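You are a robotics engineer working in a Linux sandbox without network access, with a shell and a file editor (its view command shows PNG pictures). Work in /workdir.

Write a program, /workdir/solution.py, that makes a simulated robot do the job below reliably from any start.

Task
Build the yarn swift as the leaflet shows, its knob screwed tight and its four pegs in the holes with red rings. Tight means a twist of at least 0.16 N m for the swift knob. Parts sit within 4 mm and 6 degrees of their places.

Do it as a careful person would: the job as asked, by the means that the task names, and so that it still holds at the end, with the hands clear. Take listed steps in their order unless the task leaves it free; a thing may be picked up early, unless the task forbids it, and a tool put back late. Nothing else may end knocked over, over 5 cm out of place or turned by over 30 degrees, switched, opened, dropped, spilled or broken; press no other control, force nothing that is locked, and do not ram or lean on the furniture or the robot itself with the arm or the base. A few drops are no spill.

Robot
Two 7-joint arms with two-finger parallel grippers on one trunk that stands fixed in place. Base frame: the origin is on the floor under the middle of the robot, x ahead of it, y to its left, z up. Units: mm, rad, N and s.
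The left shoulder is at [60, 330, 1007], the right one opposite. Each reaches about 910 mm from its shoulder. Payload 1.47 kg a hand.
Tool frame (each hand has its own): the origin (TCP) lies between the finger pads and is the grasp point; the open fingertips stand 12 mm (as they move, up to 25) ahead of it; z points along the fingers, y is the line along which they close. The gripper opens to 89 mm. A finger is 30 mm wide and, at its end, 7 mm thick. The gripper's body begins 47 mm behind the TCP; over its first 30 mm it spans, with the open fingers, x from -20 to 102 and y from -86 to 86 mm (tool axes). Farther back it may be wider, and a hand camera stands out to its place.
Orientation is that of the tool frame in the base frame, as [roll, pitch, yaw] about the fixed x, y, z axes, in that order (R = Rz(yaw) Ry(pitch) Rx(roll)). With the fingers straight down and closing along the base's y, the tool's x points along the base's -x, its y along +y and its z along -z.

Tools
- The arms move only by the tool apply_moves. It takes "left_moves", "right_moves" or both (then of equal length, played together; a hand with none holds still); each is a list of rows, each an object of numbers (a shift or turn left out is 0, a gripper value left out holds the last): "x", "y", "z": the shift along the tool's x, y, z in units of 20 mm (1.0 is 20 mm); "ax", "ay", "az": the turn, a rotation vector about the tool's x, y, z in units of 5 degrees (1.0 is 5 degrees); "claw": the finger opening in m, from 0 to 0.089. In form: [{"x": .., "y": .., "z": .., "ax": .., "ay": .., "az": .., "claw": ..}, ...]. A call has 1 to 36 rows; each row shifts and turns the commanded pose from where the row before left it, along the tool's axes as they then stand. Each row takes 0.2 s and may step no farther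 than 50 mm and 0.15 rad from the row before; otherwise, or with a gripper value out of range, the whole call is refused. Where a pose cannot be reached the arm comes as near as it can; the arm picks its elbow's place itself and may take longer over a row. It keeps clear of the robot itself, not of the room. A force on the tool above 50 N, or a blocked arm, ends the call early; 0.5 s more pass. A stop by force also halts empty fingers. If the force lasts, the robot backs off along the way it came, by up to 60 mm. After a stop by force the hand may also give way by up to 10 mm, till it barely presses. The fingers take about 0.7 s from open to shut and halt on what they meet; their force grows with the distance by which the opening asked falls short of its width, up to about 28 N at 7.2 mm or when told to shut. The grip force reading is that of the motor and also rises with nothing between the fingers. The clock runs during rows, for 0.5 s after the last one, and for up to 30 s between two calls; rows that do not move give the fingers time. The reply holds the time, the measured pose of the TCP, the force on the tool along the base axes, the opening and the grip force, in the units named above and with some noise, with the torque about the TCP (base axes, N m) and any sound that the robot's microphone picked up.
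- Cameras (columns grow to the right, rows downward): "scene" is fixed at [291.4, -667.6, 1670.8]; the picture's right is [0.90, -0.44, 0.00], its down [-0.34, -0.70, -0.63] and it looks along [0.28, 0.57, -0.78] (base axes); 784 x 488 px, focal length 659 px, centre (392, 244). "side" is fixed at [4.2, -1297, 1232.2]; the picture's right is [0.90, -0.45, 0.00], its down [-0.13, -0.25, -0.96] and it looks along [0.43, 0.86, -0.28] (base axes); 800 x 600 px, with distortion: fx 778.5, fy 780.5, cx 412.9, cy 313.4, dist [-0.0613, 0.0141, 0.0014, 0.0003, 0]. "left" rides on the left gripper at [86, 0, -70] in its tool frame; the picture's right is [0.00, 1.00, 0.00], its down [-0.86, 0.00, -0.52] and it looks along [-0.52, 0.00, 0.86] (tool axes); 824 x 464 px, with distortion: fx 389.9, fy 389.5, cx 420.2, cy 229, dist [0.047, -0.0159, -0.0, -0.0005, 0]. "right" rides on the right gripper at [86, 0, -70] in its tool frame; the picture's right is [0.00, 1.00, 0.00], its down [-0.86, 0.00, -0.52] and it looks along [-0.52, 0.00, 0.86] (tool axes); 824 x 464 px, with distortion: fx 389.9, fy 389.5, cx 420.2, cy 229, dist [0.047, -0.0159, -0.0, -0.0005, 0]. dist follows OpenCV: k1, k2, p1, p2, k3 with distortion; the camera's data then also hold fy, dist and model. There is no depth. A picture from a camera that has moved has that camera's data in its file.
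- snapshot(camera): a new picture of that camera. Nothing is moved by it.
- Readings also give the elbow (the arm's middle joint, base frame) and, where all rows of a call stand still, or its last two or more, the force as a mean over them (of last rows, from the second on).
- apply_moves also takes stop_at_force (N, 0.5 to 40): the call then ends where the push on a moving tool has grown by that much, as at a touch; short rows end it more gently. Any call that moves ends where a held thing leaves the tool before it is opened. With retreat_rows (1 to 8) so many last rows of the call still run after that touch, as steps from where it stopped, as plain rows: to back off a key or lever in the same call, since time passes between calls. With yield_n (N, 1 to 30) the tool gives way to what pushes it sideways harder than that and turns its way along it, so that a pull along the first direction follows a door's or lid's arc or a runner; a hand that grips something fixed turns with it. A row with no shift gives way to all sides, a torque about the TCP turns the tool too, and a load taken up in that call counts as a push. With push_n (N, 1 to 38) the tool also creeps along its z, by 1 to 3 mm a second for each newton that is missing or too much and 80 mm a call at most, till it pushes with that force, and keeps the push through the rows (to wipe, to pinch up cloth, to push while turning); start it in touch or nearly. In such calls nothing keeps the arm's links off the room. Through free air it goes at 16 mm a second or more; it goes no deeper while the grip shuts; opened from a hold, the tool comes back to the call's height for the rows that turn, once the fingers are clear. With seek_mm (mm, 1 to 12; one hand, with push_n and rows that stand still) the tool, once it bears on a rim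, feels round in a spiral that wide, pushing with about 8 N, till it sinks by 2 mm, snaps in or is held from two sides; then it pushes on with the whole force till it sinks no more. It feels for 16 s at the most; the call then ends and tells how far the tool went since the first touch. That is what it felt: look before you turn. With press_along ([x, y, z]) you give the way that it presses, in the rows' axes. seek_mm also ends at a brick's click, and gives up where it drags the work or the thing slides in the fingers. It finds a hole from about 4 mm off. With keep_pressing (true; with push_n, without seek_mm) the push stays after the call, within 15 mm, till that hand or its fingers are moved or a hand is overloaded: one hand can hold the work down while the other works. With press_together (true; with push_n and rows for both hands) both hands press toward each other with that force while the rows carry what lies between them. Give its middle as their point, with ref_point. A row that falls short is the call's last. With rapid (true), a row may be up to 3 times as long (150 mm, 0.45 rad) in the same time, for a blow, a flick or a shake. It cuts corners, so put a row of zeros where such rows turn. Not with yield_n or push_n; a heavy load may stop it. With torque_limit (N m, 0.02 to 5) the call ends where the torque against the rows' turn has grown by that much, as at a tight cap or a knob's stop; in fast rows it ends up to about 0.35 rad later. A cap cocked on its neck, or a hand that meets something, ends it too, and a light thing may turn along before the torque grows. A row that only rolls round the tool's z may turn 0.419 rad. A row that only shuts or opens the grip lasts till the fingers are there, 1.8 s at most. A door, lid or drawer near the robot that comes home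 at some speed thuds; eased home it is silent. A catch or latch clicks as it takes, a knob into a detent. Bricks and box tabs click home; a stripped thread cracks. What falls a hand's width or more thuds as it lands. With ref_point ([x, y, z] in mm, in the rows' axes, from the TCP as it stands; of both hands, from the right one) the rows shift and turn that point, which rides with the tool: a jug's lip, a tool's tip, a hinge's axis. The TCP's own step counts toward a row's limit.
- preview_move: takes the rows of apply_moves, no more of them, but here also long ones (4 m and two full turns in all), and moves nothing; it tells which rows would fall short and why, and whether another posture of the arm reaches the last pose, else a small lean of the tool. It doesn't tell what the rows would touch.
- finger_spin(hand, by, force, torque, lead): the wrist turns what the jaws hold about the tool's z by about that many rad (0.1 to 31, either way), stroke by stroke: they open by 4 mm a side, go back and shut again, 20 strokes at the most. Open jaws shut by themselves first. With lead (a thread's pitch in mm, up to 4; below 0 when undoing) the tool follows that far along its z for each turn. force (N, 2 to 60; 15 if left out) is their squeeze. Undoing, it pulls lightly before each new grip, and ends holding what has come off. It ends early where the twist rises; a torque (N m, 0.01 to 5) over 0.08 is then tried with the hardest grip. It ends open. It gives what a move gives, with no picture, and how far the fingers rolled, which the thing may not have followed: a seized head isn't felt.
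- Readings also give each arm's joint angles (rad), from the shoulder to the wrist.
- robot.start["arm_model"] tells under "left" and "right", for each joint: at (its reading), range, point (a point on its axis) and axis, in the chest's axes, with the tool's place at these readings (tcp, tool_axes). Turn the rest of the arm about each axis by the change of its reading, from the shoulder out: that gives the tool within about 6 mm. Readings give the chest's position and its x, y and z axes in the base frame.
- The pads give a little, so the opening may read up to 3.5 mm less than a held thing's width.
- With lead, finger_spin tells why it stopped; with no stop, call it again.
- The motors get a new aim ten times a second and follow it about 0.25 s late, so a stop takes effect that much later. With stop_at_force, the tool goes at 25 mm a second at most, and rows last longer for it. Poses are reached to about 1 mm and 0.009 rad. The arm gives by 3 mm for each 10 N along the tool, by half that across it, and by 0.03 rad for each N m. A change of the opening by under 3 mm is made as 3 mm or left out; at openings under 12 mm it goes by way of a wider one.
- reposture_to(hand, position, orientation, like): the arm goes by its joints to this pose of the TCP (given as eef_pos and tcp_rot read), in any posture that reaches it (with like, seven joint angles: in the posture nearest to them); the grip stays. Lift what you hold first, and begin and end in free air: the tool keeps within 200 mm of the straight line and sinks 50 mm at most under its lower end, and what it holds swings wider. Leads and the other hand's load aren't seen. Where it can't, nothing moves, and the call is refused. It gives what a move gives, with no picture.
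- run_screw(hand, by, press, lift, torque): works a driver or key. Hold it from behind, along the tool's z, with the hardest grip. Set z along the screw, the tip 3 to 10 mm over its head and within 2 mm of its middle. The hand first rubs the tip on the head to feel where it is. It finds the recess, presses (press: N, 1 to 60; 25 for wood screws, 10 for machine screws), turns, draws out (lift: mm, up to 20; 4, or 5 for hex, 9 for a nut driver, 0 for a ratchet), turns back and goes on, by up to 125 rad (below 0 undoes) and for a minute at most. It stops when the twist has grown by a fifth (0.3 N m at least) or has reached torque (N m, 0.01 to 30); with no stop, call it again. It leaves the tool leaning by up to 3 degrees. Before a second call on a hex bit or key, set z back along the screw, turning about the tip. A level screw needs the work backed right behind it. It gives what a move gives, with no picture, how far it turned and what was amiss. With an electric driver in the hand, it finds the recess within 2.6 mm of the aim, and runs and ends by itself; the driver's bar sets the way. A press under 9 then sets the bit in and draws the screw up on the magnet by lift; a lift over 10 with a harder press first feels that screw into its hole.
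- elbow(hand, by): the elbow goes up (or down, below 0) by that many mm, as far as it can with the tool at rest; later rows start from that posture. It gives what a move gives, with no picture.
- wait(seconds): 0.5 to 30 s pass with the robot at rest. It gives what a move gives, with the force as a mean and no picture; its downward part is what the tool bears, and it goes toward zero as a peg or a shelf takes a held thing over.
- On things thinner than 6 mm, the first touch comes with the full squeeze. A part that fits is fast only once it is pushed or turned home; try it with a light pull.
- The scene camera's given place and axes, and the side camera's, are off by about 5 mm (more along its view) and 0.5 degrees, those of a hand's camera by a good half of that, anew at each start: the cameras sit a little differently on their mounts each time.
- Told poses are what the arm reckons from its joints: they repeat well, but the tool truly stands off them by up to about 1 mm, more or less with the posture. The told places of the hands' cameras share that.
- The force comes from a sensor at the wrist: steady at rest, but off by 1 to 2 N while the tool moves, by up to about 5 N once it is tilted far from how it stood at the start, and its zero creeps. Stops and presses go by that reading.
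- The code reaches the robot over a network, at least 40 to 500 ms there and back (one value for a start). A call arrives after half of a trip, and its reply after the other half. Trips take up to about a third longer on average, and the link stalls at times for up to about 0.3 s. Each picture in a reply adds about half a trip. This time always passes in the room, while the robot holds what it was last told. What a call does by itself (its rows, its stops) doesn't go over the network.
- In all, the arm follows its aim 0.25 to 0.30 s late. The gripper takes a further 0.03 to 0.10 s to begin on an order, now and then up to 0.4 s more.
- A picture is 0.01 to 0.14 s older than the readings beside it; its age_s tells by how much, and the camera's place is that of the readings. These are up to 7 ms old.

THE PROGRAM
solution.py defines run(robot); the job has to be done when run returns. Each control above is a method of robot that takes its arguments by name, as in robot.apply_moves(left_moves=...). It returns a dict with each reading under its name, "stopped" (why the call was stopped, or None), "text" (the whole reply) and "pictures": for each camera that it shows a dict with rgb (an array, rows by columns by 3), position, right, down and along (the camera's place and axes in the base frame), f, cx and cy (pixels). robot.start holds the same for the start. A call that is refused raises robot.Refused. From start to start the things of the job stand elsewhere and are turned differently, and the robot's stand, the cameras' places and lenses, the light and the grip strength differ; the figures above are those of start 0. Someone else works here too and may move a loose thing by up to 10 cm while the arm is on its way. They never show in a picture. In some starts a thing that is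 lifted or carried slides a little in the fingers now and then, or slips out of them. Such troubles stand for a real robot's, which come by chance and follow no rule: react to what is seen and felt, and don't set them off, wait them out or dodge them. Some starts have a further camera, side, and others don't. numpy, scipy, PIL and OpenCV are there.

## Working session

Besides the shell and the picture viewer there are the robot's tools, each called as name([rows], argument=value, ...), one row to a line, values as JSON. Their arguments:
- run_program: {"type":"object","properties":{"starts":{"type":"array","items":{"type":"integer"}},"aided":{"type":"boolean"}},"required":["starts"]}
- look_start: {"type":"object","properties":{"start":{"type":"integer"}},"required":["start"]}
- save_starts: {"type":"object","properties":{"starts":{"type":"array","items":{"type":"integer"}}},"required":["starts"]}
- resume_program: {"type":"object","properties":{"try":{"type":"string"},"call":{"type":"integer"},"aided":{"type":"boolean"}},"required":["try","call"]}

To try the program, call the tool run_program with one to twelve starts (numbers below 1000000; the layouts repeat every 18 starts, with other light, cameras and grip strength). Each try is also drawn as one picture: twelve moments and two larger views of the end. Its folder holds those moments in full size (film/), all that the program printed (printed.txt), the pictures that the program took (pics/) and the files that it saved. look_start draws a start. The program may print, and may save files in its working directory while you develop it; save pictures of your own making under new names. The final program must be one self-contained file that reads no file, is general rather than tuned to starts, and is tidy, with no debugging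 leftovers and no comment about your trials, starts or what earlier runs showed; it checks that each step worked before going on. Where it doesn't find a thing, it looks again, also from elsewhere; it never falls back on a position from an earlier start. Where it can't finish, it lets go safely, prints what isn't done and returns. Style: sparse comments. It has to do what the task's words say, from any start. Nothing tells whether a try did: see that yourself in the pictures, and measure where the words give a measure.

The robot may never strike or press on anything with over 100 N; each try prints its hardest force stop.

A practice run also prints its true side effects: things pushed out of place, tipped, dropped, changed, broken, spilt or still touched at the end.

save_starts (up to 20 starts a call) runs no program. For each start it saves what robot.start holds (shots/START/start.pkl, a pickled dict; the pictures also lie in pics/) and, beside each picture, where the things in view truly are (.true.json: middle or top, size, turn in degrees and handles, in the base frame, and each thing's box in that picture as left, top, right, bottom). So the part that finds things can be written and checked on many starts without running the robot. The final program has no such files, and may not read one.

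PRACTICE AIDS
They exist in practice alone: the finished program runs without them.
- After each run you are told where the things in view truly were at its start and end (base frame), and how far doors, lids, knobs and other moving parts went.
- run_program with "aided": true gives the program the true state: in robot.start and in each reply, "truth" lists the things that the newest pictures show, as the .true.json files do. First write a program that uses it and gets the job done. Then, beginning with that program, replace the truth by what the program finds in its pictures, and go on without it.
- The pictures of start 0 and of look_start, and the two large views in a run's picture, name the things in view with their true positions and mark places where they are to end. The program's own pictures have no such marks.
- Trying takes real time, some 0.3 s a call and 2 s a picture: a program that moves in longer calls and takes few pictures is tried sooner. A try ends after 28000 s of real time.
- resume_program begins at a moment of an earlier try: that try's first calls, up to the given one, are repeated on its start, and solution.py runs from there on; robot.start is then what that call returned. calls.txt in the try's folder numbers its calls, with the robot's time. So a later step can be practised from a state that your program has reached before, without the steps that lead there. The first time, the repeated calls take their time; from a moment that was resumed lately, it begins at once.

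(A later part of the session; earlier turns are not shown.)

```bash
cd /workdir; cat src/c_fit.py src/d_search.py
```

```text
# Mixes of warmth, greenness and lightness in which a material stands out from what lies round it.
WALNUT, BEECH, WHITE, BLACK, SHADE = (0.7, -3, -0.3), (1, -1, 0.4), (-1, -3, 1), (-1, -3, -1), (0, 0, -1)
PAINT = {GREEN: (-0.6, 2, 0), RED: (0, -2, 0), BLUE: (-0.7, 0, 0)}
# How freely a fit may shift (mm) and turn (degrees) a part, along and about its own axes.
FIXED = 1e-3
STANDING = (20, 20, FIXED, FIXED, FIXED, FIXED)
LYING = (20, 20, 0.1, FIXED, FIXED, 10)
NUDGED = (2, 2, 2, FIXED, FIXED, FIXED)
SEATED = (0.5, 0.5, 0.5, 0.3, 0.3, 1)
FREE = (20, 20, 20, 15, 10, 10)


def lathe(*profile):
    """Points on a round body, from its radii and heights."""
    return np.vstack([radius * way(np.arange(0, 360, 10.0)) + UP * z for radius, z in profile])


def block(start, end, low, high):
    return np.array(list(itertools.product(np.linspace(start, end, 9), (-BAR_R, BAR_R), (low, high))))


# An outline is a colour, points, and at each point the outward and the tangent direction.
def rim(colour, radius, z, x=0.0, count=24):
    spokes = way(np.arange(count) * 360 / count)
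    return colour, [x, 0, z] + radius * spokes, spokes, np.cross(UP, spokes)


def silhouette(colour, bodies, eye, count):
    """The outline of these convex bodies together, as seen from the eye."""
    edges, cones = [], []
    for body in bodies:
        hull = ConvexHull(np.vstack([eye, body]))
        touching = (hull.simplices == 0).any(1)
        edges.append(hull.points[np.sort(hull.simplices[touching])[:, 1:]])
        cones.append(hull.equations[touching])
    start, end = np.vstack(edges).transpose(1, 0, 2)
    spans = np.linalg.norm(np.cross(unit(start - eye), unit(end - eye)), axis=1)
    share, k = np.modf(np.interp(np.linspace(0, spans.sum(), 2 * count + 1)[1::2], np.r_[0, np.cumsum(spans)], np.arange(len(spans) + 1)))
    k = k.astype(int)
    points, outward = start[k] + share[:, None] * (end - start)[k], np.vstack(cones)[k, :3]
    free = np.all([((points + outward) @ cone[:, :3].T + cone[:, 3]).max(1) > 0.5 for cone in cones], 0)
    return colour, points[free], outward[free], unit(end - start)[k[free]]


class Kind:
    """A sort of part: its convex bodies, the circles on its upper and under side, and how high it sits on the swift."""

    def __init__(self, name, colour, material, shown, marks=(), undermarks=(), seat=0.0, hidden=()):
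        self.name, self.colour, self.material, self.seat = name, colour, material, seat
        self.shown, self.marks, self.undermarks, self.bodies = shown, marks, undermarks, [*hidden, *shown]
        self.points = np.vstack(self.bodies)
        self.length, self.width, self.height = np.ptp(self.points, axis=0)
        self.long = self.length > 2 * self.width
        self.upright, self.turns = self, np.arange(0.0, 360, 180 if self.long else 10)

    def shape(self, eye):
        def rise(mark):
            return unit(eye - mark[1].mean(0))[2]
        marks = [mark for mark in self.marks if rise(mark) > 0.3] + [mark for mark in self.undermarks if rise(mark) < -0.3]
        return [silhouette(self.colour, self.shown, eye, 20 + 60 * len(self.shown)), *marks]


class Fallen(Kind):
    """A part that is turned over. Lay is the upright part's frame in this one's."""

    def __init__(self, kind, roll, pitch):
        axes = Rotation.from_euler('xy', [roll, pitch], degrees=True).as_matrix()
        points = kind.points @ axes.T
        self.lay = Frame(-at((points.min(0) + points.max(0)) / 2, points[:, 2].min()), axes)
        super().__init__(kind.name, kind.colour, kind.material, [self.lay.out(body) for body in kind.bodies])
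        self.upright, self.turns = kind, np.zeros(1)

    def shape(self, eye):
        return [(colour, self.lay.out(points), outward @ self.lay.axes.T, tangent @ self.lay.axes.T)
                for colour, points, outward, tangent in self.upright.shape(self.lay.into(eye))]


class Part:
    def __init__(self, kind, frame):
        self.kind, self.frame = kind, frame

    @property
    def middle(self):
        return self.frame.out(UP * self.kind.height / 2)

    def bodies(self, grow=0.0):
        return [self.frame.out(body + grow * np.sign(np.round(body - body.mean(0), 3))) for body in self.kind.bodies]

    def on(self, frame):
        return Part(self.kind, frame.carry(self.frame))

    def contains(self, point):
        half = np.array([self.kind.length, self.kind.width, self.kind.height]) / 2
        return np.all(np.abs((point - self.middle) @ self.frame.axes) < half - 2)


def bar(name, low, high):
    bodies = [block(-BAR_HALF, -NOTCH_R, 0, BAR_H), block(-NOTCH_R, NOTCH_R, low, high), block(NOTCH_R, BAR_HALF, 0, BAR_H)]
    paint = [rim(PAINT[r], MARK_R, BAR_H, side * r) for r in PAINT for side in (-1, 1)]
    return Kind(name, BEECH, View.beech, bodies, [rim(SHADE, HOLE_R, high), *paint], [rim(SHADE, HOLE_R, low)], BASE_H + RING_H)


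BASE = Kind('base', WALNUT, None, [lathe((71.3, 3), (BASE_R, 16.5), (50, BASE_H)), lathe((5, BASE_H), (5, SHOULDER_H), (3, STUD_H))])
RING = Kind('bearing ring', WHITE, View.white, [lathe((20.5, 0), (21, 0.5), (21, 15.5), (20.5, RING_H))],
            *([rim(SHADE, 5.3, z), rim(WHITE, 20.8, z, count=48)] for z in (RING_H, 0.0)), BASE_H)
LOWER, UPPER = bar('lower arm', 0, NOTCH_H), bar('upper arm', NOTCH_H, BAR_H)
KNOB = Kind('knob', BLACK, View.black, [lathe((9, 0), (15, 5), (15, 18))], [rim(SHADE, 3, 18.0)], [rim(SHADE, 3, 0.0)], SHOULDER_H)
PEG = Kind('peg', WALNUT, View.walnut, [lathe((8, TENON_H), (8, 50), (8, 86), (6, 90)), lathe((6, 90), (9.5, 97), (9.5, 101), (5, 106))],
           seat=LOWER.seat + BAR_H - TENON_H, hidden=[lathe((4.3, 0), (5, 1), (5, TENON_H))])
STEPS = (RING, LOWER, UPPER, KNOB, PEG, PEG, PEG, PEG)
LAYS = {kind: [kind, Fallen(kind, 90, 0), Fallen(kind, 180, 0)] for kind in (LOWER, UPPER)} | {PEG: [Fallen(PEG, 0, 90)]}


def fit(views, shape, frame, slack, reach):
    """Moves a frame till the outlines lie on edges in the views. Also gives how many points were met, and how many were in view."""
    stiffness = np.diag(1 / np.r_[slack[:3], np.radians(slack[3:])] ** 2)
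    moved, met, visible = np.zeros(6), 0, 0
    for span in (reach, reach / 2, 1.0, 1.0):
        rows, visible = [], 0
        for view in views:
            for colour, points, outward, tangent in shape(frame.into(view.place)):
                world = frame.out(points)
                if len(points) and view.sample(world)[0].any():
                    rays, good, clear = view.edges(view.mix(*colour), world, outward @ frame.axes.T, span)
                    normals = unit(np.cross(rays, tangent @ frame.axes.T))
                    rows.append(np.c_[points, normals, normals @ view.place, 0.1 + 0.4 * view.grain(world)][good])
                    visible += np.sum(clear | good)
        rows = np.vstack(rows + [np.zeros((0, 8))])
        if len(rows) < 8:
            return frame, 0, visible
        points, normals, level, grain = rows[:, :3], rows[:, 3:6], rows[:, 6], rows[:, 7]
        for tolerance in np.geomspace(span + 0.1, 0.1, 6):
            miss = np.sum(frame.out(points) * normals, 1) - level
            weight = 1 / (grain ** 2 + (miss * grain / (grain + tolerance)) ** 2)
            slope = np.c_[normals @ frame.axes, np.cross(points, normals @ frame.axes)]
            step = -np.linalg.solve(slope.T * weight @ slope + stiffness, slope.T * weight @ miss + stiffness @ moved)
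            moved += step
            frame = frame.carry(Frame(step[:3], Rotation.from_rotvec(step[3:]).as_matrix()))
        met = np.sum(np.abs(miss) < 2 * grain)
    return frame, met, visible


def agreement(views, shape, frame):
    """For each view, how many points of the outlines lie on edges, and how many are in view."""
    return np.transpose([fit([view], shape, frame, NUDGED, 2)[1:] for view in views])


def matches(views, guesses, slack=None, reach=8.0, least=0.5):
    """The parts near these guesses of which some view shows at least this share, the best first."""
    found = []
    for guess in guesses:
        kind = guess.kind
        frame = fit(views, kind.shape, guess.frame, slack or (STANDING if len(kind.turns) > 2 else LYING), reach)[0]
        met, visible = agreement(views, kind.shape, frame)
        if np.max(met / (visible + 15)) > least and frame.axes[2] @ guess.frame.axes[2] > 0.9:
            found.append((met.sum() - 0.3 * visible.sum(), Part(kind, frame)))
    return [part for _, part in sorted(found, key=lambda match: -match[0])]


def locate(views, kind, guesses, slack=None, reach=8.0, least=0.5):
    """The frame of the best match, if there is one."""
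    return next((part.frame for part in matches(views, [Part(kind, guess) for guess in guesses], slack, reach, least)), None)


def stands_at(view, kind, frame):
    """Whether what is in view agrees with the part being just here. A bar that is shifted along itself differs only in its marks."""
    met, visible = np.hstack([agreement([view], shape, frame) for shape in (kind.shape, lambda eye: kind.shape(eye)[1:])])
    return np.all(met > 0.35 * visible - 5)
def blobs(mask):
    """Middle and radius, in pixels, of each roundish patch."""
    found = []
    for outline in cv2.findContours(mask.astype(np.uint8), cv2.RETR_EXTERNAL, cv2.CHAIN_APPROX_NONE)[0]:
        hull = cv2.convexHull(outline)
        if len(hull) > 5:
            middle, axes, _ = cv2.fitEllipse(hull)
            if min(axes) > max(7, 0.45 * max(axes)) and cv2.contourArea(hull) > 0.65 * axes[0] * axes[1]:
                found.append((np.array(middle), max(axes) / 2))
    return found


def bar_ends(view):
    """Where the green, red and blue ring of each bar end in view lie; their spacing tells how far off they are."""
    seen = view.clear > 0
    greens = blobs(seen & (view.mix(*PAINT[GREEN]) > 0.2))
    blues = blobs(seen & (view.warm < -0.2) & (view.green < -0.06) & (view.light > -0.7))
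    ends = []
    for (red, size), (green, a), (blue, b) in itertools.product(blobs(seen & (view.green < -0.25)), greens, blues):
        gap = np.linalg.norm(blue - green)
        if 2.5 < gap / size < 7 and np.linalg.norm((green + blue) / 2 - red) < 0.12 * gap and max(a, b, size) < 1.6 * min(a, b, size):
            rays = view.rays([green, red, blue])
            if rays[:, 2].max() < -0.4:
                slopes = rays / -rays[:, 2:]
                ends.append(view.place + slopes * (BLUE - GREEN) / apart(slopes[0], slopes[2]))
    return ends


def spot_bars(views, z):
    """The bars that lie level with their undersides at this height, the most often seen first."""
    top, groups = z + BAR_H, []
    for view in views:
        for end in bar_ends(view):
            if abs(end[1, 2] - top) < 0.07 * (view.place[2] - top):
                green, red, blue = view.on_level(end - view.place, top)
                axis = unit(blue - green)
                same = [g for g in groups if apart(g[0][0] - RED * g[0][1], red - RED * axis) < 20 and abs(g[0][1] @ axis) > 0.97]
                if not same:
                    groups.append([])
                (same or groups)[-1].append((red, axis))
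    bars = []
    for group in sorted(groups, key=len, reverse=True):
        reds, axes = map(np.array, zip(*group))
        ahead = axes @ axes[0] > 0
        red = np.median(reds[ahead], 0)
        axis = unit(np.median(axes, 0) if ahead.all() else red - np.median(reds[~ahead], 0))
        bars.append(Frame.level(at(red - RED * axis, z), bearing(axis)))
    return bars


def circle_ray(view, colour, radius, centre, reach, least):
    """The ray to the middle of a level circle that is expected about here, if enough of it is seen."""
    frame, met, _ = fit([view], lambda eye: [rim(colour, radius, 0.0, count=40)], Frame(centre), STANDING, reach)
    return unit(frame.origin - view.place) if met > 40 * least else None


def calibrate(views, bars):
    """Sets the cameras' mounts so that all views agree on the bars' rings. Gives the height at which the bars lie."""
    cameras = list(dict.fromkeys(view.camera for view in views))
    seen = []
    for view, (k, bar) in itertools.product(views, enumerate(bars)):
        rays = {x: circle_ray(view, PAINT[abs(x)], MARK_R, bar.out([x, 0, BAR_H]), 6, 0.75) for r in PAINT for x in (r, -r)}
        along = [x for x in rays if rays[x] is not None]
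        if len(along) > 1:
            seen.append((view, k, np.array(along)[:, None], np.array([rays[x] for x in along]) @ view.axes.T))
    if not seen:
        raise Trouble('the coloured rings are not seen')
    n = 6 * len(cameras)

    def misses(q):
        mounts, poses = q[:n].reshape(-1, 6), q[n + 1:].reshape(-1, 3)
        out = [(mounts / [6, 6, 6, 1, 1, 1]).ravel()]
        for view, k, along, rays in seen:
            view.set_mount(mounts[cameras.index(view.camera)])
            points = at(poses[k], q[n] + BAR_H) + along * way(poses[k, 2])
            out.append(np.cross(points - view.place, rays @ view.axes).ravel())
        return np.concatenate(out)
    q = np.concatenate([*(c.mount for c in cameras), bars[0].origin[2:], *([*b.origin[:2], b.yaw] for b in bars)])
    for scale in (3.0, 0.6):
        q = least_squares(misses, q, loss='cauchy', f_scale=scale, max_nfev=25).x
    for camera, mount in zip(cameras, q[:n].reshape(-1, 6)):
        camera.mount = mount
    for view in views:
        view.set_mount(view.camera.mount)
    return q[n]


class Grid:
    """A square raster on the table."""

    def __init__(self, low, high, step):
        self.low, self.step = np.array(low[:2], float), step
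        x, y = (np.arange(low[k], high[k], step, dtype=np.float32) for k in (0, 1))
        self.points = np.dstack([*np.meshgrid(x, y, indexing='ij'), np.zeros((len(x), len(y)), np.float32)])

    def cells(self, points):
        return np.clip(np.round((points[..., :2] - self.low) / self.step), 0, np.array(self.points.shape[:2]) - 1).astype(np.int32)

    def read(self, values, points):
        return values[tuple(np.moveaxis(self.cells(points), -1, 0))]

    def cover(self, body):
        mask = np.zeros(self.points.shape[:2], np.uint8)
        return cv2.fillConvexPoly(mask, cv2.convexHull(self.cells(body)[:, ::-1].copy()), 1) > 0

    def widen(self, values, radius):
        size = 2 * round(radius / self.step) + 1
        return cv2.dilate(values.astype(np.float32), cv2.getStructuringElement(cv2.MORPH_ELLIPSE, (size, size)))

    def mean(self, values, radius, hollow=0.0):
        """Mean over a disc or an annulus round each cell."""
        n = int(radius / self.step)
        r = np.hypot(*np.mgrid[-n:n + 1, -n:n + 1]) * self.step
        kernel = ((r <= radius) & (r >= hollow)).astype(np.float32)
        return cv2.filter2D(values.astype(np.float32), -1, kernel / kernel.sum())

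    def consensus(self, views, colours, heights):
        """For each colour, how much of it the views see above each cell at these heights; last, how many views see there."""
        total = 0
        for view in views:
            images = [colour(view) * view.clear for colour in colours]
            seen = np.mean([view.sample(self.points + UP * z, *images) for z in heights], 0)
            total = total + seen * ramp(-unit(self.points + UP * heights[0] - view.place)[..., 2], 0.45, 0.7)
        return [*(total[:-1] / np.maximum(total[-1], 0.3)), total[-1]]

    def stretch(self, views, kind, z):
        """The middle and direction of the stretch that is most like this long part in colour and size, by a random search."""
        layers = [self.consensus(views, (kind.material,), [z + height]) for height in np.arange(0, 120, 2 * self.step)]
        volume = ndimage.gaussian_filter(np.array([share * ramp(count, 0.5, 2) for share, count in layers]), (0.5, 1, 1))
        along, aside, beyond = np.linspace(-0.47, 0.47, 16) * kind.length, kind.width / 2 + 14, kind.length / 2 + 14
        probes = np.array([(x, y) for y in (0, -aside, aside) for x in along] + [(-beyond, 0), (beyond, 0)])
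        weights = np.r_[np.full(16, 1 / 16), np.full(32, -0.7 / 32), -0.15, -0.15]
        random, seeds = np.random.default_rng(0), np.argwhere(volume > 0.7 * volume.max())
        if not len(seeds):
            return None
        layer, i, j = random.choice(seeds, 12000).T
        tries = np.c_[self.points[i, j] + np.outer(z + 2 * self.step * layer, UP), random.uniform([0, -20], [180, 20], (len(i), 2))]
        for spread in (16, 10, 6, 4, 2, 0):
            points = tries[:, None, :3] + probes @ facing(tries[:, 3], tries[:, 4]).transpose(0, 2, 1)[:, :2]
            where = [(points[..., 2] - z) / (2 * self.step), *np.moveaxis(points[..., :2] - self.low, -1, 0) / self.step]
            best = tries[np.argsort(-ndimage.map_coordinates(volume, where, order=1) @ weights)[:100]]
            tries = np.repeat(best, 30, 0) + random.normal(0, spread, (3000, 5)) * [1, 1, 0.5, *[100 / kind.length] * 2]
        return best[0]

    def peaks(self, score, least, spacing):
        top = (score > least) & (score == ndimage.maximum_filter(score, int(2 * spacing / self.step)))
        found = []
        for point in self.points[top][np.argsort(-score[top])].astype(float):
            if all(apart(point, other) > spacing for other in found):
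                found.append(point)
        return found

    def discs(self, views, colour, radius, z):
        share, bare, count = self.consensus(views, (colour, View.bare), [z])
        around = self.mean(share + 0.3 * (1 - bare) * (count > 0.3), radius + 16, radius + 8)
        return self.peaks(self.mean(share, radius - 2, 0.4 * radius) - around, 0.35, radius)

    def rods(self, views, colour, heights):
        share, count = self.consensus(views, (colour,), heights)
        return self.peaks((self.mean(share, 5) - self.mean(share, 26, 18)) * (count > 1.2), 0.4, 22)
```

```bash
cd /workdir; cat src/e_hand.py src/f_bench.py
```

```text
def finger_bodies(opening):
    """Boxes round the fingers and their links, in the tool frame."""
    boxes = ((2, -30, 12), (-22, -60, 20), (-46, -66, 42))
    return [np.array(list(itertools.product((-18, 18), side * (opening / 2 + np.array([-2, thick])), fingertips(opening) + np.array([front, back]))))
            for side in (-1, 1) for front, back, thick in boxes]


def hand_points(opening):
    """Points on the underside of the fingers, the camera and the wrist, in the tool frame."""
    profile = ((0, fingertips(opening)), (7, fingertips(opening)), (14, 0), (27, -20), (41, -34))
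    fingers = [(x, side * (opening / 2 + y), z) for x in (-15, 0, 15) for side in (-1, 1) for y, z in profile]
    body = list(itertools.product(np.linspace(-20, 102, 8), np.linspace(-45, 45, 6), [-47]))
    return np.vstack([fingers, body, 60 * way(np.arange(0, 360, 20.0)) - 90 * UP])


def nearest_on(course, point):
    """The frame on this course that lies nearest to the point."""
    options = []
    for a, b in zip(course, course[1:]):
        line = b.origin - a.origin
        share = np.clip((point - a.origin) @ line / max(line @ line, 1e-9), 0, 1)
        turn = Rotation.from_matrix(a.axes.T @ b.axes).as_rotvec()
        options.append(Frame(a.origin + share * line, a.axes @ Rotation.from_rotvec(share * turn).as_matrix()))
    return min(options, key=lambda frame: np.linalg.norm(frame.origin - point))


class Hand:
    """One arm. A pose is x, y, z of the TCP, then heading, tilt and lean in degrees. A held part's frame is given in the tool frame."""

    def __init__(self, robot, side):
        self.robot, self.side, self.sign = robot, side, 1 if side == 'left' else -1
        self.reply, self.camera, self.held = robot.start, Camera(), None
        self.shoulder = robot.start['chest position'] + np.array([60, 330 * self.sign, 0]) @ np.array(robot.start['chest axes'])
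        self.aim = self.tool

    def read(self, name):
        return np.array(self.reply[f'{self.side}_{name}'], float)

    @property
    def tool(self):
        return Frame(self.read('eef_pos'), Rotation.from_euler('xyz', self.read('tcp_rot')).as_matrix())

    @property
    def opening(self):
        return float(self.read('opening'))

    @property
    def force(self):
        return self.read('mean force' if self.side + '_mean force' in self.reply else 'contact_force')

    @property
    def load(self):
        """Where the held part is."""
        return self.tool.carry(self.held.frame)

    @property
    def pose(self):
        """The aim as a pose, its heading counted the way the wrist stands now."""
        return self.pose_of(self.aim, self.sign * np.degrees(self.read('joint angles')[6]))

    def pose_of(self, frame, wrist=0.0):
        """The frame, or a stack of frames, as poses."""
        axes, ahead = frame.axes, self.azimuth(frame.origin) + wrist
        tilt, lean = np.degrees([np.arcsin(axes[..., 2, 0]), np.arctan2(-axes[..., 2, 1], -axes[..., 2, 2])])
        return np.concatenate([frame.origin, np.stack([ahead + wrap(bearing(axes[..., 0]) - ahead), tilt, lean], -1)], -1)

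    def azimuth(self, point):
        return bearing(point[..., :3] - self.shoulder)

    def spare(self, poses):
        """How much farther the arm could stretch at these poses."""
        fingers, line = facing(*poses.T[3:])[..., 2], poses[:, :3] - self.shoulder
        return 649 - np.hypot(np.sum(line * fingers, 1) - 247, np.linalg.norm(np.cross(line, fingers), axis=1) - 76)

    def within_reach(self, poses):
        """The poses, drawn toward the shoulder where they lie too far out."""
        for _ in range(3):
            poses[:, :3] -= way(self.azimuth(poses)) * np.maximum(2 - self.spare(poses), 0)[:, None]
        return poses

    def send(self, frames, claw=None, **options):
        """Moves through the frames, one row each. Tells whether the move was cut short."""
        for first in range(0, len(frames), 36):
            course = [self.aim, *frames[first:first + 36]]
            rows = []
            for a, b in zip(course, course[1:]):
                step = a.relative(b)
                turn = Rotation.from_matrix(step.axes).as_rotvec(degrees=True)
                rows.append(dict(zip(('x', 'y', 'z', 'ax', 'ay', 'az'), np.r_[step.origin / 20, turn / 5].tolist())))
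            if claw is not None:
                rows[0]['claw'] = claw / 1000
            self.reply = self.robot.apply_moves(**{self.side + '_moves': rows}, **options)
            if self.reply['stopped'] or 'push_n' in options or 'out of reach' in self.reply['text']:
                self.aim = nearest_on(course, self.tool.origin) if 'on the row' in self.reply['text'] else self.tool
                return True
            self.aim = course[-1]
        return False

    def move(self, *poses, **options):
        frames, last = [], self.pose
        for pose in poses:
            change = np.asarray(pose, float) - last
            count = int(max(1, np.ceil(np.linalg.norm(change[:3]) / 40), np.ceil(np.linalg.norm(change[3:]) / 8)))
            frames += map(Frame.posed, self.within_reach(np.linspace(last, last + change, count + 1)[1:]))
            last = last + change
        return self.send(frames, **options)

    def shift(self, by, step=15.0, **options):
        """Moves straight and comes to rest."""
        count = int(max(1, np.ceil(np.linalg.norm(by) / step)))
        frames = [Frame(p, self.aim.axes) for p in np.linspace(self.aim.origin, self.aim.origin + by, count + 1)[1:]]
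        return self.send(frames + frames[-1:] * 2, **options)

    def settle(self, goal, point=np.zeros(3)):
        """Goes to a frame close by, and makes up for what the readings say this point of the tool is still off."""
        pose = self.pose_of(goal)
        stopped = self.move(pose, pose, pose)
        goal = self.aim
        for _ in range(2):
            shift = goal.out(point) - self.tool.out(point)
            turn = Rotation.from_matrix(goal.axes @ self.tool.axes.T).as_rotvec(degrees=True)
            shift, turn = shift * (np.abs(shift) > [0.6, 0.6, 1.5]), turn * (np.abs(turn) > [0.6, 0.6, 0.35])
            if stopped or not (shift.any() or turn.any()):
                break
            axes = Rotation.from_rotvec(-turn, degrees=True).as_matrix() @ goal.axes
            self.aim = Frame(goal.out(point) - shift - axes @ point, axes)
            stopped = self.move(pose, pose, pose)

    def sink(self, depth, limit, step=2.0, up=UP):
        """Goes down by this much unless something bears the tool, and tells whether it does. A stop that does not recur was noise."""
        end, stops = self.aim.origin @ up - depth, [np.inf]
        while self.shift(up * (end - self.aim.origin @ up), step, stop_at_force=limit):
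            stops.append(self.tool.origin @ up)
            if stops[-1] > stops[-2] - 0.7 or 'as much as was asked' not in str(self.reply['stopped']):
                return True
        return False

    def press(self, force, **options):
        self.send([self.aim] * 3, push_n=force, press_along=(-self.aim.axes[2]).tolist(), **options)

    def spin(self, **options):
        self.reply = self.robot.finger_spin(hand=self.side, **options)
        self.aim = self.tool

    def swing(self, pose):
        """Goes through free air by the joints, to a posture with the elbow up, if there is a way."""
        frame = Frame.posed(self.within_reach(np.array([pose], float))[0])
        ahead, heading = self.sign * np.radians([self.azimuth(frame.origin), pose[3]])
        try:
            self.reply = self.robot.reposture_to(hand=self.side, position=frame.origin.tolist(), like=[-ahead, 0, 0, 2, 0, 1, heading - ahead],
                                                 orientation=Rotation.from_matrix(frame.axes).as_euler('xyz').tolist())
        except self.robot.Refused:
            return
        self.aim = self.tool if self.reply['stopped'] else frame

    def grip(self, width):
        self.send([self.aim], claw=width)

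    def rest(self):
        self.reply = self.robot.wait(seconds=0.5)

    def view(self, picture):
        return View(picture, self.camera).behind(map(self.tool.out, finger_bodies(self.opening)))

    def look(self):
        self.rest()
        return self.view(self.robot.snapshot(camera=self.side)['pictures'][self.side])
GAP = 7.0
MARGINS = {0: 60, 4: 16, 8: 6, 12: 3, 18: 1.5, 28: 0.7}


def holds(kind):
    """The tool's frames on a part: high up on a standing peg, else with the fingertips just above its underside."""
    if kind is PEG:
        return [Frame(UP * (kind.height - 30), facing(0, tilt)) for tilt in (0, 10, 20, 30)]
    fallen = kind is not kind.upright
    tilts = (0,) if fallen or kind is KNOB else (0, 10, 20)
    offsets = (-23,) if kind.upright is PEG else (-37, -50, -65, 37, 50) if kind.long else (0,)
    found = []
    for heading, tilt, offset in itertools.product((0, 180) if fallen else (0,), tilts, offsets):
        axes = facing(heading, tilt)
        pad = np.array([offset, 0, 3 - (fingertips(kind.width) - 15) * axes[2, 2] + 15 * axes[2, 0]])
        found.append(Frame(pad - 15 * axes[:, 2], axes))
    return found


class Bench:
    """What stands where on the table. The frames of built parts are given in the swift's frame; tried lists the grasps of the present step."""

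    def __init__(self):
        self.grid = Grid((180, -760), (1060, 600), 4.0)
        self.z = self.swift = self.clutter = None
        self.loose, self.built, self.tried = [], [Part(BASE, Frame(np.zeros(3)))], []

    @property
    def parts(self):
        return self.loose + [part.on(self.swift) for part in self.built]

    @property
    def next(self):
        """The kind of part that goes on next, if any."""
        return (*STEPS, None)[len(self.built) - 1]

    def count(self, kind):
        return sum(part.kind is kind for part in self.built)

    def missing(self, kind):
        return STEPS.count(kind) - sum(part.kind.upright is kind for part in self.loose + self.built)

    def seats(self):
        """Where on the swift the next part may go."""
        kind, last = self.next, self.built[-1].frame.yaw
        if kind is not PEG:
            return [Frame.level(UP * kind.seat, yaw) for yaw in ((0, 90) if kind is LOWER else (last + 90,))]
        holes = [Frame.level(at(RED * way(angle), PEG.seat), angle) for angle in (0.0, 90.0, 180.0, 270.0)]
        return [hole for hole in holes if all(apart(hole.origin, part.frame.origin) > 20 for part in self.built)]

    def sits(self, views, kind, seat):
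        """Whether the views show the part in its seat; the knob counts anywhere on the stud."""
        frame = self.swift.carry(seat)
        if kind is PEG:
            axis = frame.out(np.outer(np.linspace(25, 100, 16), UP))
            wood, seen = sum(np.sum(view.sample(axis, view.walnut() * view.clear), 1) for view in views)
            return wood > 0.75 * (seen + 1)
        found = locate(views, kind, [frame], SEATED, 7, 0.4)
        return found is not None and apart(found.origin, frame.origin) < 4 and abs(frame.into(found.origin)[2]) < (10 if kind is KNOB else 4.5)

    def follow_swift(self, views, arm=None):
        """Finds the swift anew: by its base, or by a bar, if possible the one that points along arm. Tells whether it was found."""
        bars = [part for part in self.built if part.kind.long]
        kind = LOWER if bars else BASE
        arm = arm if len(bars) == 2 and arm is not None else bars[0].frame.yaw if bars else 0.0

        def guesses():
            if self.swift:
                yield from (self.swift.carry(Frame.level(UP * kind.seat, arm + 90 * k)) for k in range(max(1, len(bars))))
            if bars:
                yield from spot_bars(views, self.z + kind.seat)
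            else:
                yield from (Frame(at(p, self.z)) for p in self.grid.discs(views, View.walnut, BASE_R, self.z + 25))
        for guess in guesses():
            frame = locate(views, kind, [guess])
            if frame:
                yaw = self.swift.yaw if self.swift else 0.0
                self.swift = Frame.level(at(frame.origin, self.z), yaw + (wrap(frame.yaw - yaw - arm, 180 / len(bars)) if bars else 0))
                return True
        return False

    def take_stock(self, views):
        """Finds what is on the swift, the loose parts and whatever else is in the way. Tells whether all parts are accounted for."""
        self.built, self.loose = [part for part in self.built if part.kind is not PEG], []
        if self.next is LOWER:
            for bar in spot_bars(views, self.z + LOWER.seat)[:1]:
                self.swift = Frame.level(self.swift.origin, bar.yaw)
        self.built += [Part(self.next, seat) for seat in self.seats() if self.sits(views, self.next, seat)]
        fine = Grid((200, -720), (900, 560), 3.0)
        self.note(views, [Part(kind, bar) for bar in spot_bars(views, self.z) for kind in (LOWER, UPPER)], FREE)
        for kind in filter(self.missing, (RING, KNOB)):
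            self.note(views, [Part(kind, Frame(at(p, self.z))) for p in fine.discs(views, kind.material, kind.width / 2, self.z + 10)[:4]])
        rods = fine.rods(views, PEG.material, self.z + np.linspace(45, 105, 4))
        self.note(views, [Part(PEG, Frame(at(p, self.z + BLOCK_H - TENON_H))) for p in rods[:8]])
        for kind in filter(self.missing, LAYS):
            self.note(views, self.fallen(views, kind), FREE, 12)
        self.map_clutter(views)
        return not any(map(self.missing, STEPS))

    def note(self, views, guesses, slack=None, reach=8.0):
        """Adds the missing parts that are found near these guesses."""
        for part in matches(views, [guess for guess in guesses if self.missing(guess.kind.upright)], slack, reach):
            kind, frame = part.kind, part.frame
            if self.missing(kind.upright) and not any(other.kind.material is kind.material and other.contains(part.middle) for other in self.parts):
                flat = Frame.level(at(frame.origin, self.z), frame.yaw)
                self.loose.append(Part(kind, flat) if np.abs(flat.out(kind.points) - frame.out(kind.points))[:, 2].max() < 4 else part)

    def fallen(self, views, kind):
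        """Guesses at a long part that lies in any way."""
        known = [body for part in self.parts if part.kind.colour is kind.colour for body in part.bodies(3)]
        found = Grid((200, -720), (900, 560), 5.0).stretch([view.behind(known) for view in views], LAYS[kind][-1], self.z)
        if found is None:
            return []
        middle, heading, pitch = found[:3], found[3], found[4]
        lines = [Frame(middle, facing(heading, pitch, 180)), Frame.level(at(middle, self.z + 11), heading)]
        return [Part(lay, line.carry(Frame.level(-UP * lay.height / 2, turn)))
                for line in lines for lay in LAYS[kind] for turn in ((0,) if lay is kind else (0, 180))]

    def map_clutter(self, views):
        """Heights of the things that are no parts: low where the table is covered, tall for rods, and the leaflet's slope."""
        views = [view.behind(body for part in self.parts for body in part.bodies(2)) for view in views]
        bare, thing, count = self.grid.consensus(views, (View.bare, View.thing), [self.z])
        covered = (bare < 0.4) & (count > 0.3)
        low = ndimage.binary_opening(covered & (thing > 0.4), np.ones((3, 3)))
        wood, count = self.grid.consensus(views, (View.beech,), self.z + np.linspace(80, 160, 5))
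        depth, along, _ = np.moveaxis(self.leaflet(covered).into(self.grid.points), -1, 0)
        slope = np.clip(1.4 * (depth + 10), 0, 275) * (np.abs(along) < 230)
        self.clutter = np.maximum(low * np.where((wood > 0.5) & (count > 0.8), 200, 35), slope)

    def leaflet(self, covered):
        """The leaflet's foot: a long straight edge beyond the swift, with bare table before it."""
        window, options = Grid((-120, -240), (121, 241), self.grid.step).points, []
        beyond = (self.grid.points[..., 0] > self.swift.origin[0]) & (np.abs(self.grid.points[..., 1] - self.swift.origin[1]) < 400)
        for yaw in np.arange(-24.0, 25, 2):
            depth, along, _ = np.moveaxis(Frame.level(np.zeros(3), yaw).into(window), -1, 0)
            kernel = np.sign(depth) * (np.abs(depth) < 24) * (np.abs(along) < 210)
            score = cv2.filter2D(covered.astype(np.float32), -1, kernel) * beyond
            options.append((score.max(), yaw, *self.grid.points.reshape(-1, 3)[score.argmax()]))
        _, yaw, *foot = max(options)
        return Frame.level(foot, yaw)

    def floor(self, *without):
        """The height of whatever is topmost in each cell."""
        top = self.z + self.clutter
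        for part, placed in zip(self.loose + self.built, self.parts):
            for body in placed.bodies() if part not in without else ():
                top = np.where(self.grid.cover(body), np.maximum(top, body[:, 2].max()), top)
        return top

    def lack(self, floor, poses, points):
        """How much higher the tool must be at each pose for each of these points of it to clear the floor."""
        world = poses[:, None, :3] + points @ facing(*poses.T[3:]).transpose(0, 2, 1)
        return self.grid.read(floor, world) - world[..., 2]

    def route(self, hand, goal):
        """Poses that lead up, across and down to the goal, clear of everything."""
        start = hand.pose
        count = int(np.max(np.abs(goal - start) / [28, 28, np.inf, 7, 7, 7])) + 2
        path = np.linspace(start, goal, count)
        points = np.vstack([hand_points(hand.opening), *(hand.held.bodies() if hand.held else ())])
        need = path[:, 2] + self.lack(self.grid.widen(self.floor(), 20) + 18, path, points).max(1)
        z = np.maximum(ndimage.maximum_filter1d(need, 3), path[:, 2])
        path[:, 2] = np.minimum(np.maximum.accumulate(z), np.maximum.accumulate(z[::-1])[::-1])
        return [path[0], *path, path[-1], goal]


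class Planner:
    """Rates the ways in which a hand can hold a part at a given place."""

    def __init__(self, bench, *without):
        floor = bench.floor(*without)
        self.bench, self.floors = bench, {margin: bench.grid.widen(floor, margin) for margin in MARGINS}

    def best(self, hand, kind, frame, hold):
        """The lowest cost, and the part's frame turned to suit it. Room round the hand counts most, then reach, then an easy wrist."""
        spins = Rotation.from_rotvec(np.outer(kind.turns, UP), degrees=True).as_matrix()
        poses = hand.pose_of(Frame(frame.out(spins @ hold.origin), frame.axes @ spins @ hold.axes))
        turns, ahead = np.abs(poses[:, 3] - hand.azimuth(poses)), hold.inverse.origin[0]
        points = hand_points(kind.width + 2 * GAP)
        hits = {margin: np.sum(self.bench.lack(floor, poses, points) > 0, 1) for margin, floor in self.floors.items()}
        cost = 4 * hits[0] + sum(weight * (hits[margin] > 0) for margin, weight in MARGINS.items())
        cost += kind.long * (abs(ahead) / 5 + 3 * (ahead < 0))
        cost += (turns / 90) ** 2 + 20 * ramp(turns, 120, 150) + np.abs(poses[:, 4]) / 8 + ramp(apart(poses, hand.shoulder), 380, 250) * 6
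        cost += 3 * ramp(hand.spare(raised(poses, self.bench.z + 265 - poses[0, 2])), 15, -25)
        cost += sum(5 * ramp(np.linalg.norm(poses - pose, axis=1), 50, 0) for pose in self.bench.tried)
        cost += 1000 * (hand.spare(raised(poses, 85)) < 3) + 1000 * (turns > 150)
        return cost.min(), Frame(frame.origin, frame.axes @ spins[cost.argmin()])
```

```bash
cd /workdir; cat src/g_job.py
```

```text
LOOKOUTS = {'left': [(480, 40, 20), (660, 40, 31), (540, 270, 31)], 'right': [(480, -150, 20), (660, -150, 31), (540, -370, 31)]}
HIGH, MEETING = 1020, (450, 0, 1060)
KNOB_TORQUE = 0.25


class Job:
    def __init__(self, robot):
        self.robot, self.bench = robot, Bench()
        self.hands = [Hand(robot, 'left'), Hand(robot, 'right')]
        self.home, self.tight = None, False

    def other(self, hand):
        return self.hands[hand is self.hands[0]]

    def travel(self, hand, goal, **options):
        if not hand.held and max(hand.pose[2], goal[2]) > HIGH - 10:
            if hand.pose[2] < HIGH - 10:
                hand.move(raised(hand.pose, HIGH - hand.pose[2]))
            hand.swing([*goal[:2], max(goal[2], HIGH), *goal[3:]])
        for _ in range(3):
            poses = self.bench.route(hand, goal) if self.bench.clutter is not None else [goal]
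            if not hand.move(*poses, **options):
                return
            self.check_grip(hand)
        raise Trouble(f'the {hand.side} hand does not get through')

    def park(self, hand):
        pose = np.array([400, 480 * hand.sign, 1040, 0, 0, 0])
        if np.linalg.norm(hand.pose - pose) > 10:
            self.travel(hand, pose)

    def check_grip(self, hand):
        if hand.held and abs(hand.opening - hand.held.kind.width + 1) > 4:
            name, hand.held = hand.held.kind.name, None
            raise Trouble(f'the {name} is not in the fingers')

    def height(self, hand):
        """How high the held part is above the table."""
        self.check_grip(hand)
        return hand.load.origin[2] - self.bench.z

    def look(self, hand):
        view = hand.look()
        self.check_grip(hand)
        return view.behind(hand.held.on(hand.tool).bodies(1.5)) if hand.held else view

    def look_at(self, hand, part, hold):
        """A look at a part that is to be taken, without the others that stand before it."""
        view = self.look(hand)
        before = np.linalg.norm(part.frame.out(hold.origin) - view.place) - 25
        others = [body for other in self.bench.parts if other is not part for body in other.bodies(1.5)]
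        return view.behind(body for body in others if np.linalg.norm(body - view.place, axis=1).min() < before)

    def look_ahead(self, hand):
        """A look that also finds anew how the part sits in the fingers."""
        view, load, kind = hand.look(), hand.load, hand.held.kind
        self.check_grip(hand)
        if kind.upright is PEG:
            frame = fit([view.unmasked()], kind.shape, load, (FIXED, 2, FIXED, FIXED, FIXED, FIXED), 3)[0]
        else:
            slides = [Frame(load.origin - UP * drop, load.axes) for drop in (0, 4, 8, 12)]
            frame = locate([view], kind, slides, (3, 2, 8, 0.3, 3, 0.5) if kind.long else (1, 2, 8, 0.3, 1, FIXED), 4, 0.33)
        if not frame:
            raise Trouble(f'the {kind.name} has shifted in the fingers')
        hand.held.frame = hand.tool.relative(frame)
        return view.behind(hand.held.on(hand.tool).bodies(1.5))

    def tour(self, stops):
        """Each hand in turn looks from its stops while the other one waits aside."""
        views = []
        for hand in self.hands:
            for pose in stops(hand):
                self.travel(hand, np.r_[pose, 0.0], claw=None if hand.held else 89)
                views.append(self.look(hand))
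            self.park(hand)
        return views

    def find_table(self, views):
        """Looks at the bars from all sides, which gives the table's height and the cameras' true mounts."""
        heights = [end[1, 2] for view in views for end in bar_ends(view)]
        bars = spot_bars(views, np.median(heights) - BAR_H)[:2] if heights else []

        def stops(hand):
            middle = min((bar.origin for bar in bars), key=lambda p: apart(p, hand.shoulder))
            spot = hand.shoulder + way(hand.azimuth(middle)) * np.clip(apart(middle, hand.shoulder), 380, 550)
            return [(*spot[:2], middle[2] + 230, hand.azimuth(middle) + turn, 0) for turn in (-100, 0, 100)]
        if bars:
            views += self.tour(stops)
            self.bench.z = calibrate(views, bars)

    def survey(self):
        """Looks over the table, and again with the cameras turned aside while anything is missing."""
        bench, views = self.bench, []
        for turn in (0, 55, -55):
            views += self.tour(lambda hand: [(x, y, HIGH, turn, tilt) for x, y, tilt in LOOKOUTS[hand.side]])
            if bench.z is None:
                self.find_table(views)
            found = bench.z is not None and bench.follow_swift(views)
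            if found and bench.take_stock(views):
                break
        if not found:
            raise Trouble('the base or the arms of the swift are not seen')

    def cross_yaw(self):
        """The turn of the cross that keeps it farthest from the loose pegs, the knob and the leaflet, with its holes in reach."""
        bench, planner = self.bench, Planner(self.bench)
        tall = bench.floor(*(part for part in bench.loose if part.kind.upright is LOWER)) > bench.z + LOWER.seat - 6
        for part in bench.loose:
            tall |= bench.grid.cover(part.bodies()[0]) & (part.kind is KNOB)
        room = ndimage.distance_transform_edt(~tall) * bench.grid.step

        def cost(yaw):
            arms = [Frame.level(bench.swift.origin, yaw + turn) for turn in (0, 90, 180, 270)]
            gap = min(bench.grid.read(room, arm.out(LOWER.points[LOWER.points[:, 0] > 70])).min() for arm in arms)
            holes = [arm.carry(Frame([RED, 0, PEG.seat])) for arm in arms]
            return 600 / (gap + 4) + sum(min(planner.best(hand, PEG, hole, hold)[0] for hand in self.hands for hold in holds(PEG)) for hole in holes)
        return min(np.arange(0.0, 90, 5), key=cost)

    def choose(self, parts, seats=()):
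        """One of these loose parts, with the hand and hold that suit both its place now and a seat."""
        bench, kind = self.bench, parts[0].kind
        ways, planner = list(itertools.product(self.hands, holds(kind))), Planner(bench, *bench.built[:4])
        puts = [[planner.best(hand, kind, bench.swift.carry(seat), hold)[0] for hand, hold in ways] for seat in seats]
        picks = [[planner.best(hand, kind, part.frame, hold) for hand, hold in ways] for part in parts for planner in [Planner(bench, part)]]
        costs = np.array([[cost for cost, _ in row] for row in picks])[:, None] + (puts or 0)
        pairs = zip(*linear_sum_assignment(costs.min(2)))
        i, j = min(pairs, key=lambda pair: costs[pair].min() + apart(parts[pair[0]].frame.origin, bench.swift.origin) / 8)
        k = costs[i, j].argmin()
        if costs[i, j, k] > 1000:
            raise Trouble(f'the {kind.name} or its seat is out of reach')
        parts[i].frame = picks[i][k][1]
        return parts[i], *ways[k], seats[j:j + 1]

    def reach(self, hand, part, hold):
        """Brings the open fingers round a part, and makes sure at the end that it is still there."""
        kind, up = part.kind, part.frame.axes[:, 2]
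        self.bench.tried.append(hand.pose_of(part.frame.carry(hold)))
        self.travel(hand, hand.pose_of(part.frame.lifted(80).carry(hold)), claw=kind.width + 2 * GAP)
        frame = locate([self.look_at(hand, part, hold)], kind, [part.frame], least=0.4)
        if not frame:
            raise Trouble(f'the {kind.name} is not where it was')
        part.frame = frame
        hand.settle(frame.lifted(80).carry(hold))
        if hand.sink(80, 6, up=up) or not stands_at(self.look_at(hand, part, hold), kind, frame):
            hand.shift(up * 70)
            raise Trouble(f'the {kind.name} is not between the fingers')

    def grasp(self, hand, part, hold):
        self.reach(hand, part, hold)
        hand.grip(0)
        hand.held = Part(part.kind, Frame(hand.tool.into(part.frame.origin) * [1, 0, 1], hold.axes.T))
        self.check_grip(hand)

    def pick(self, hand, part, hold):
        self.park(self.other(hand))
        self.grasp(hand, part, hold)
        self.home = part.frame
        self.bench.loose.remove(part)
        hand.shift(UP * 30, 5)
        self.check_grip(hand)

    def let_go(self, hand, kind, up=UP):
        hand.held = None
        hand.grip(kind.width + 2 * GAP)
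        hand.shift(up * 70)

    def put_back(self, hand):
        kind, hold = hand.held.kind, hand.held.frame.inverse
        frame = Planner(self.bench).best(hand, kind, self.home, hold)[1]
        self.travel(hand, raised(hand.pose_of(frame.carry(hold)), 50))
        hand.sink(58, 5)
        self.let_go(hand, kind)

    def hand_over(self, giver):
        """Rights a fallen part: both hands lean toward each other, and the free one takes it from what is to be its top."""
        taker, lying = self.other(giver), giver.held.kind
        kind, top = lying.upright, lying.lay.axes[:, 2]
        half = np.arccos(np.clip(top[2], -1, 1)) / 2
        sides = [(0, side * giver.sign * np.sin(half), np.cos(half)) for side in (1, -1)]
        axes = Rotation.align_vectors([*sides, (1, 0, 0)], [UP, top, giver.held.frame.axes[0]], [1, 1, 0.01])[0].as_matrix()
        self.travel(giver, giver.pose_of(Frame(MEETING, axes).carry(giver.held.frame.inverse)))
        self.look_ahead(giver)
        frame, planner = giver.load.carry(lying.lay), Planner(self.bench)
        options = [(*planner.best(taker, kind, frame, hold), hold) for hold in holds(kind)]
        options = [option for option in options if abs((option[1].out(option[2].origin) - giver.tool.origin) @ giver.tool.axes[:, 0]) > 40]
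        _, frame, hold = min(options, key=lambda option: option[0])
        self.grasp(taker, Part(kind, frame), hold)
        self.let_go(giver, lying, giver.load.axes[:, 2])
        self.park(giver)
        return taker

    def present(self, hand, seat, above):
        """Brings the held part well over its seat, and gives the tool's frame for this height as the camera sees both from there."""
        bench, kind = self.bench, hand.held.kind
        cost, frame = Planner(bench, *bench.built[:4]).best(hand, kind, bench.swift.carry(seat), hand.held.frame.inverse)
        if cost > 1000:
            raise Trouble(f'the seat of the {kind.name} is out of reach')
        turned = bench.swift.relative(frame)
        for _ in range(3):
            before = bench.swift.carry(turned)
            self.travel(hand, hand.pose_of(before.lifted(above + 20).carry(hand.held.frame.inverse)))
            if not bench.follow_swift([self.look_ahead(hand)], seat.yaw):
                raise Trouble('the swift is not where it was')
            frame = bench.swift.carry(turned)
            if apart(frame.origin, before.origin) < 12:
                return frame.lifted(above).carry(hand.held.frame.inverse)
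        raise Trouble('the swift does not stay put')

    def thread(self, hand, seat):
        """Lowers a ring or a bar down the spindle, feeling lightly for the way wherever it catches."""
        kind = hand.held.kind
        for _ in range(4):
            hand.settle(self.present(hand, seat, STUD_H + 5 - kind.seat), hand.held.frame.origin)
            for feel in (True, True, False):
                hand.sink(self.height(hand) - kind.seat + 4, 2.5, 1.2)
                if self.height(hand) < kind.seat + 4:
                    return
                if feel:
                    hand.press(3 if kind.long else 6, seek_mm=2)
            hand.shift(UP * (STUD_H + 10 - self.height(hand)), 4)
        raise Trouble(f'the {kind.name} does not go down the spindle')

    def screw(self, hand, seat):
        """Sets the knob on the stud and starts it; it is let go only once it holds against a light pull."""
        for attempt in range(4):
            hand.settle(self.present(hand, seat, STUD_H + 8 - KNOB.seat), hand.held.frame.origin)
            free = hand.force[2]
            hand.sink(16, 4)
            if attempt:
                hand.press(6, seek_mm=3)
            hand.move(hand.pose - [0, 0, 0, 50, 0, 0], push_n=4)
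            start = self.height(hand)
            while self.height(hand) < start + 3 and not hand.shift(UP):
                if hand.force[2] < free - 1.5:
                    return self.tighten(hand)
            hand.shift(UP * 12, 3)
        raise Trouble('the knob does not go onto the stud')

    def tighten(self, hand):
        heading, hand.held = hand.pose[3], None
        hand.grip(KNOB.width + 2 * GAP)
        for _ in range(9):
            hand.move([*hand.aim.origin, heading, 0, 0])
            hand.spin(by=2 * np.pi, force=15, torque=KNOB_TORQUE, lead=1)
            if hand.reply['stopped']:
                break
        self.tight = 'rose to the torque' in str(hand.reply['stopped'])
        if not self.tight:
            self.let_go(hand, KNOB)
            raise Trouble('the knob does not come tight')

    def plug(self, hand, seat):
        """Lands the peg's tenon just outside the hole and slides it inward till it drops in."""
        for across in (0, 2, -2, 0, 3.5, -3.5):
            goal = self.present(hand, seat, TENON_H + 20)
            hole = self.bench.swift.carry(seat).lifted(TENON_H)
            hand.settle(Frame(goal.origin + hole.axes @ [3, across, 0], goal.axes), hand.held.frame.origin)
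            free = hand.force

            def tip():
                self.check_grip(hand)
                return hole.into(hand.load.origin)

            def felt():
                return (hand.force - free) @ hole.axes
            hand.shift(-UP * 22.5, 2, stop_at_force=6)
            while felt()[2] < 1.6 and tip()[2] > -10 and not hand.shift(-UP * 0.8):
                pass
            if tip()[2] > 1:
                hand.held.frame.origin -= tip()[2] * hand.tool.axes[2]
            while felt()[2] > 1.0 and felt()[0] < 3.5 and tip()[0] > -3.5 and not hand.shift(hole.axes @ [-0.7, 0, 0]):
                pass
            hand.sink(tip()[2] + TENON_H + 5, 4)
            if tip()[2] < 1.5 - TENON_H:
                hand.shift(UP * max(0, -1 - TENON_H - tip()[2]))
                return
            hand.shift(UP * 20, 4)
        raise Trouble('the peg does not go into its hole')

    def fetch(self, kind):
        """Gets a part of this kind upright into a hand. Gives the hand and the seats that are meant for it."""
        bench = self.bench
        for hand in self.hands:
            if hand.held:
                return hand, bench.seats()
        parts = [part for part in bench.loose if part.kind.upright is kind]
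        if not parts:
            raise Trouble(f'no {kind.name} is seen lying about')
        fallen = [part for part in parts if part.kind is not kind]
        part, hand, hold, seats = self.choose(fallen[:1]) if fallen else self.choose(parts, bench.seats())
        self.pick(hand, part, hold)
        return (self.hand_over(hand), bench.seats()) if fallen else (hand, seats)

    def add(self, kind):
        """Puts the next part on the swift and looks that it sits."""
        bench = self.bench
        if kind is LOWER:
            bench.swift = Frame.level(bench.swift.origin, self.cross_yaw())
        hand, seats = self.fetch(kind)
        hold, planner = hand.held.frame.inverse, Planner(bench, *bench.built[:4])
        seat = min(seats, key=lambda seat: planner.best(hand, kind, bench.swift.carry(seat), hold)[0])
        {KNOB: self.screw, PEG: self.plug}.get(kind, self.thread)(hand, seat)
        self.let_go(hand, kind)
        bench.built.append(Part(kind, seat))
        bench.tried.clear()
        view = self.look(hand)
        bench.follow_swift([view], seat.yaw)
        if not bench.sits([view], kind, seat):
            bench.loose.append(bench.built.pop().on(bench.swift))
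            raise Trouble(f'the {kind.name} is not seen in its seat')

    def tighten_again(self):
        part, hand, hold, _ = self.choose([Part(KNOB, self.bench.swift.lifted(KNOB.seat + 3))])
        self.reach(hand, part, hold)
        self.tighten(hand)
        self.let_go(hand, KNOB)

    def withdraw(self, *keep):
        """Parks the hands. What they hold is put back first, unless it is of a kind to keep."""
        for hand in sorted(self.hands, key=lambda hand: hand.held is not None):
            if hand.held and hand.held.kind not in keep:
                self.put_back(hand)
            self.park(hand)

    def build(self):
        """Works in rounds that each begin with a survey, till one shows the swift whole. Tells whether it came to that."""
        bench, rounds = self.bench, collections.Counter()
        while max(rounds.values(), default=0) < 5:
            try:
                self.withdraw(PEG)
                self.survey()
                if bench.count(KNOB) and not self.tight:
                    self.tighten_again()
                elif not bench.next:
                    return True
                while bench.next:
                    self.add(bench.next)
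            except (Trouble, self.robot.Refused) as trouble:
                print(f'Setback: {trouble}.')
            rounds[len(bench.built)] += 1
        return False

    def give_up(self):
        for _ in range(3):
            try:
                self.withdraw()
            except (Trouble, self.robot.Refused) as trouble:
                print(f'Setback: {trouble}.')
        left = [f'{kind.name} not on' for kind in STEPS[len(self.bench.built) - 1:]] + ['knob not tight'] * (not self.tight)
        print('Not done:', ', '.join(left) or 'the last check')


def run(robot):
    job = Job(robot)
    if job.build():
        print('The swift is built, its knob is tight and its four pegs are in the red-ringed holes.')
    else:
        job.give_up()
```

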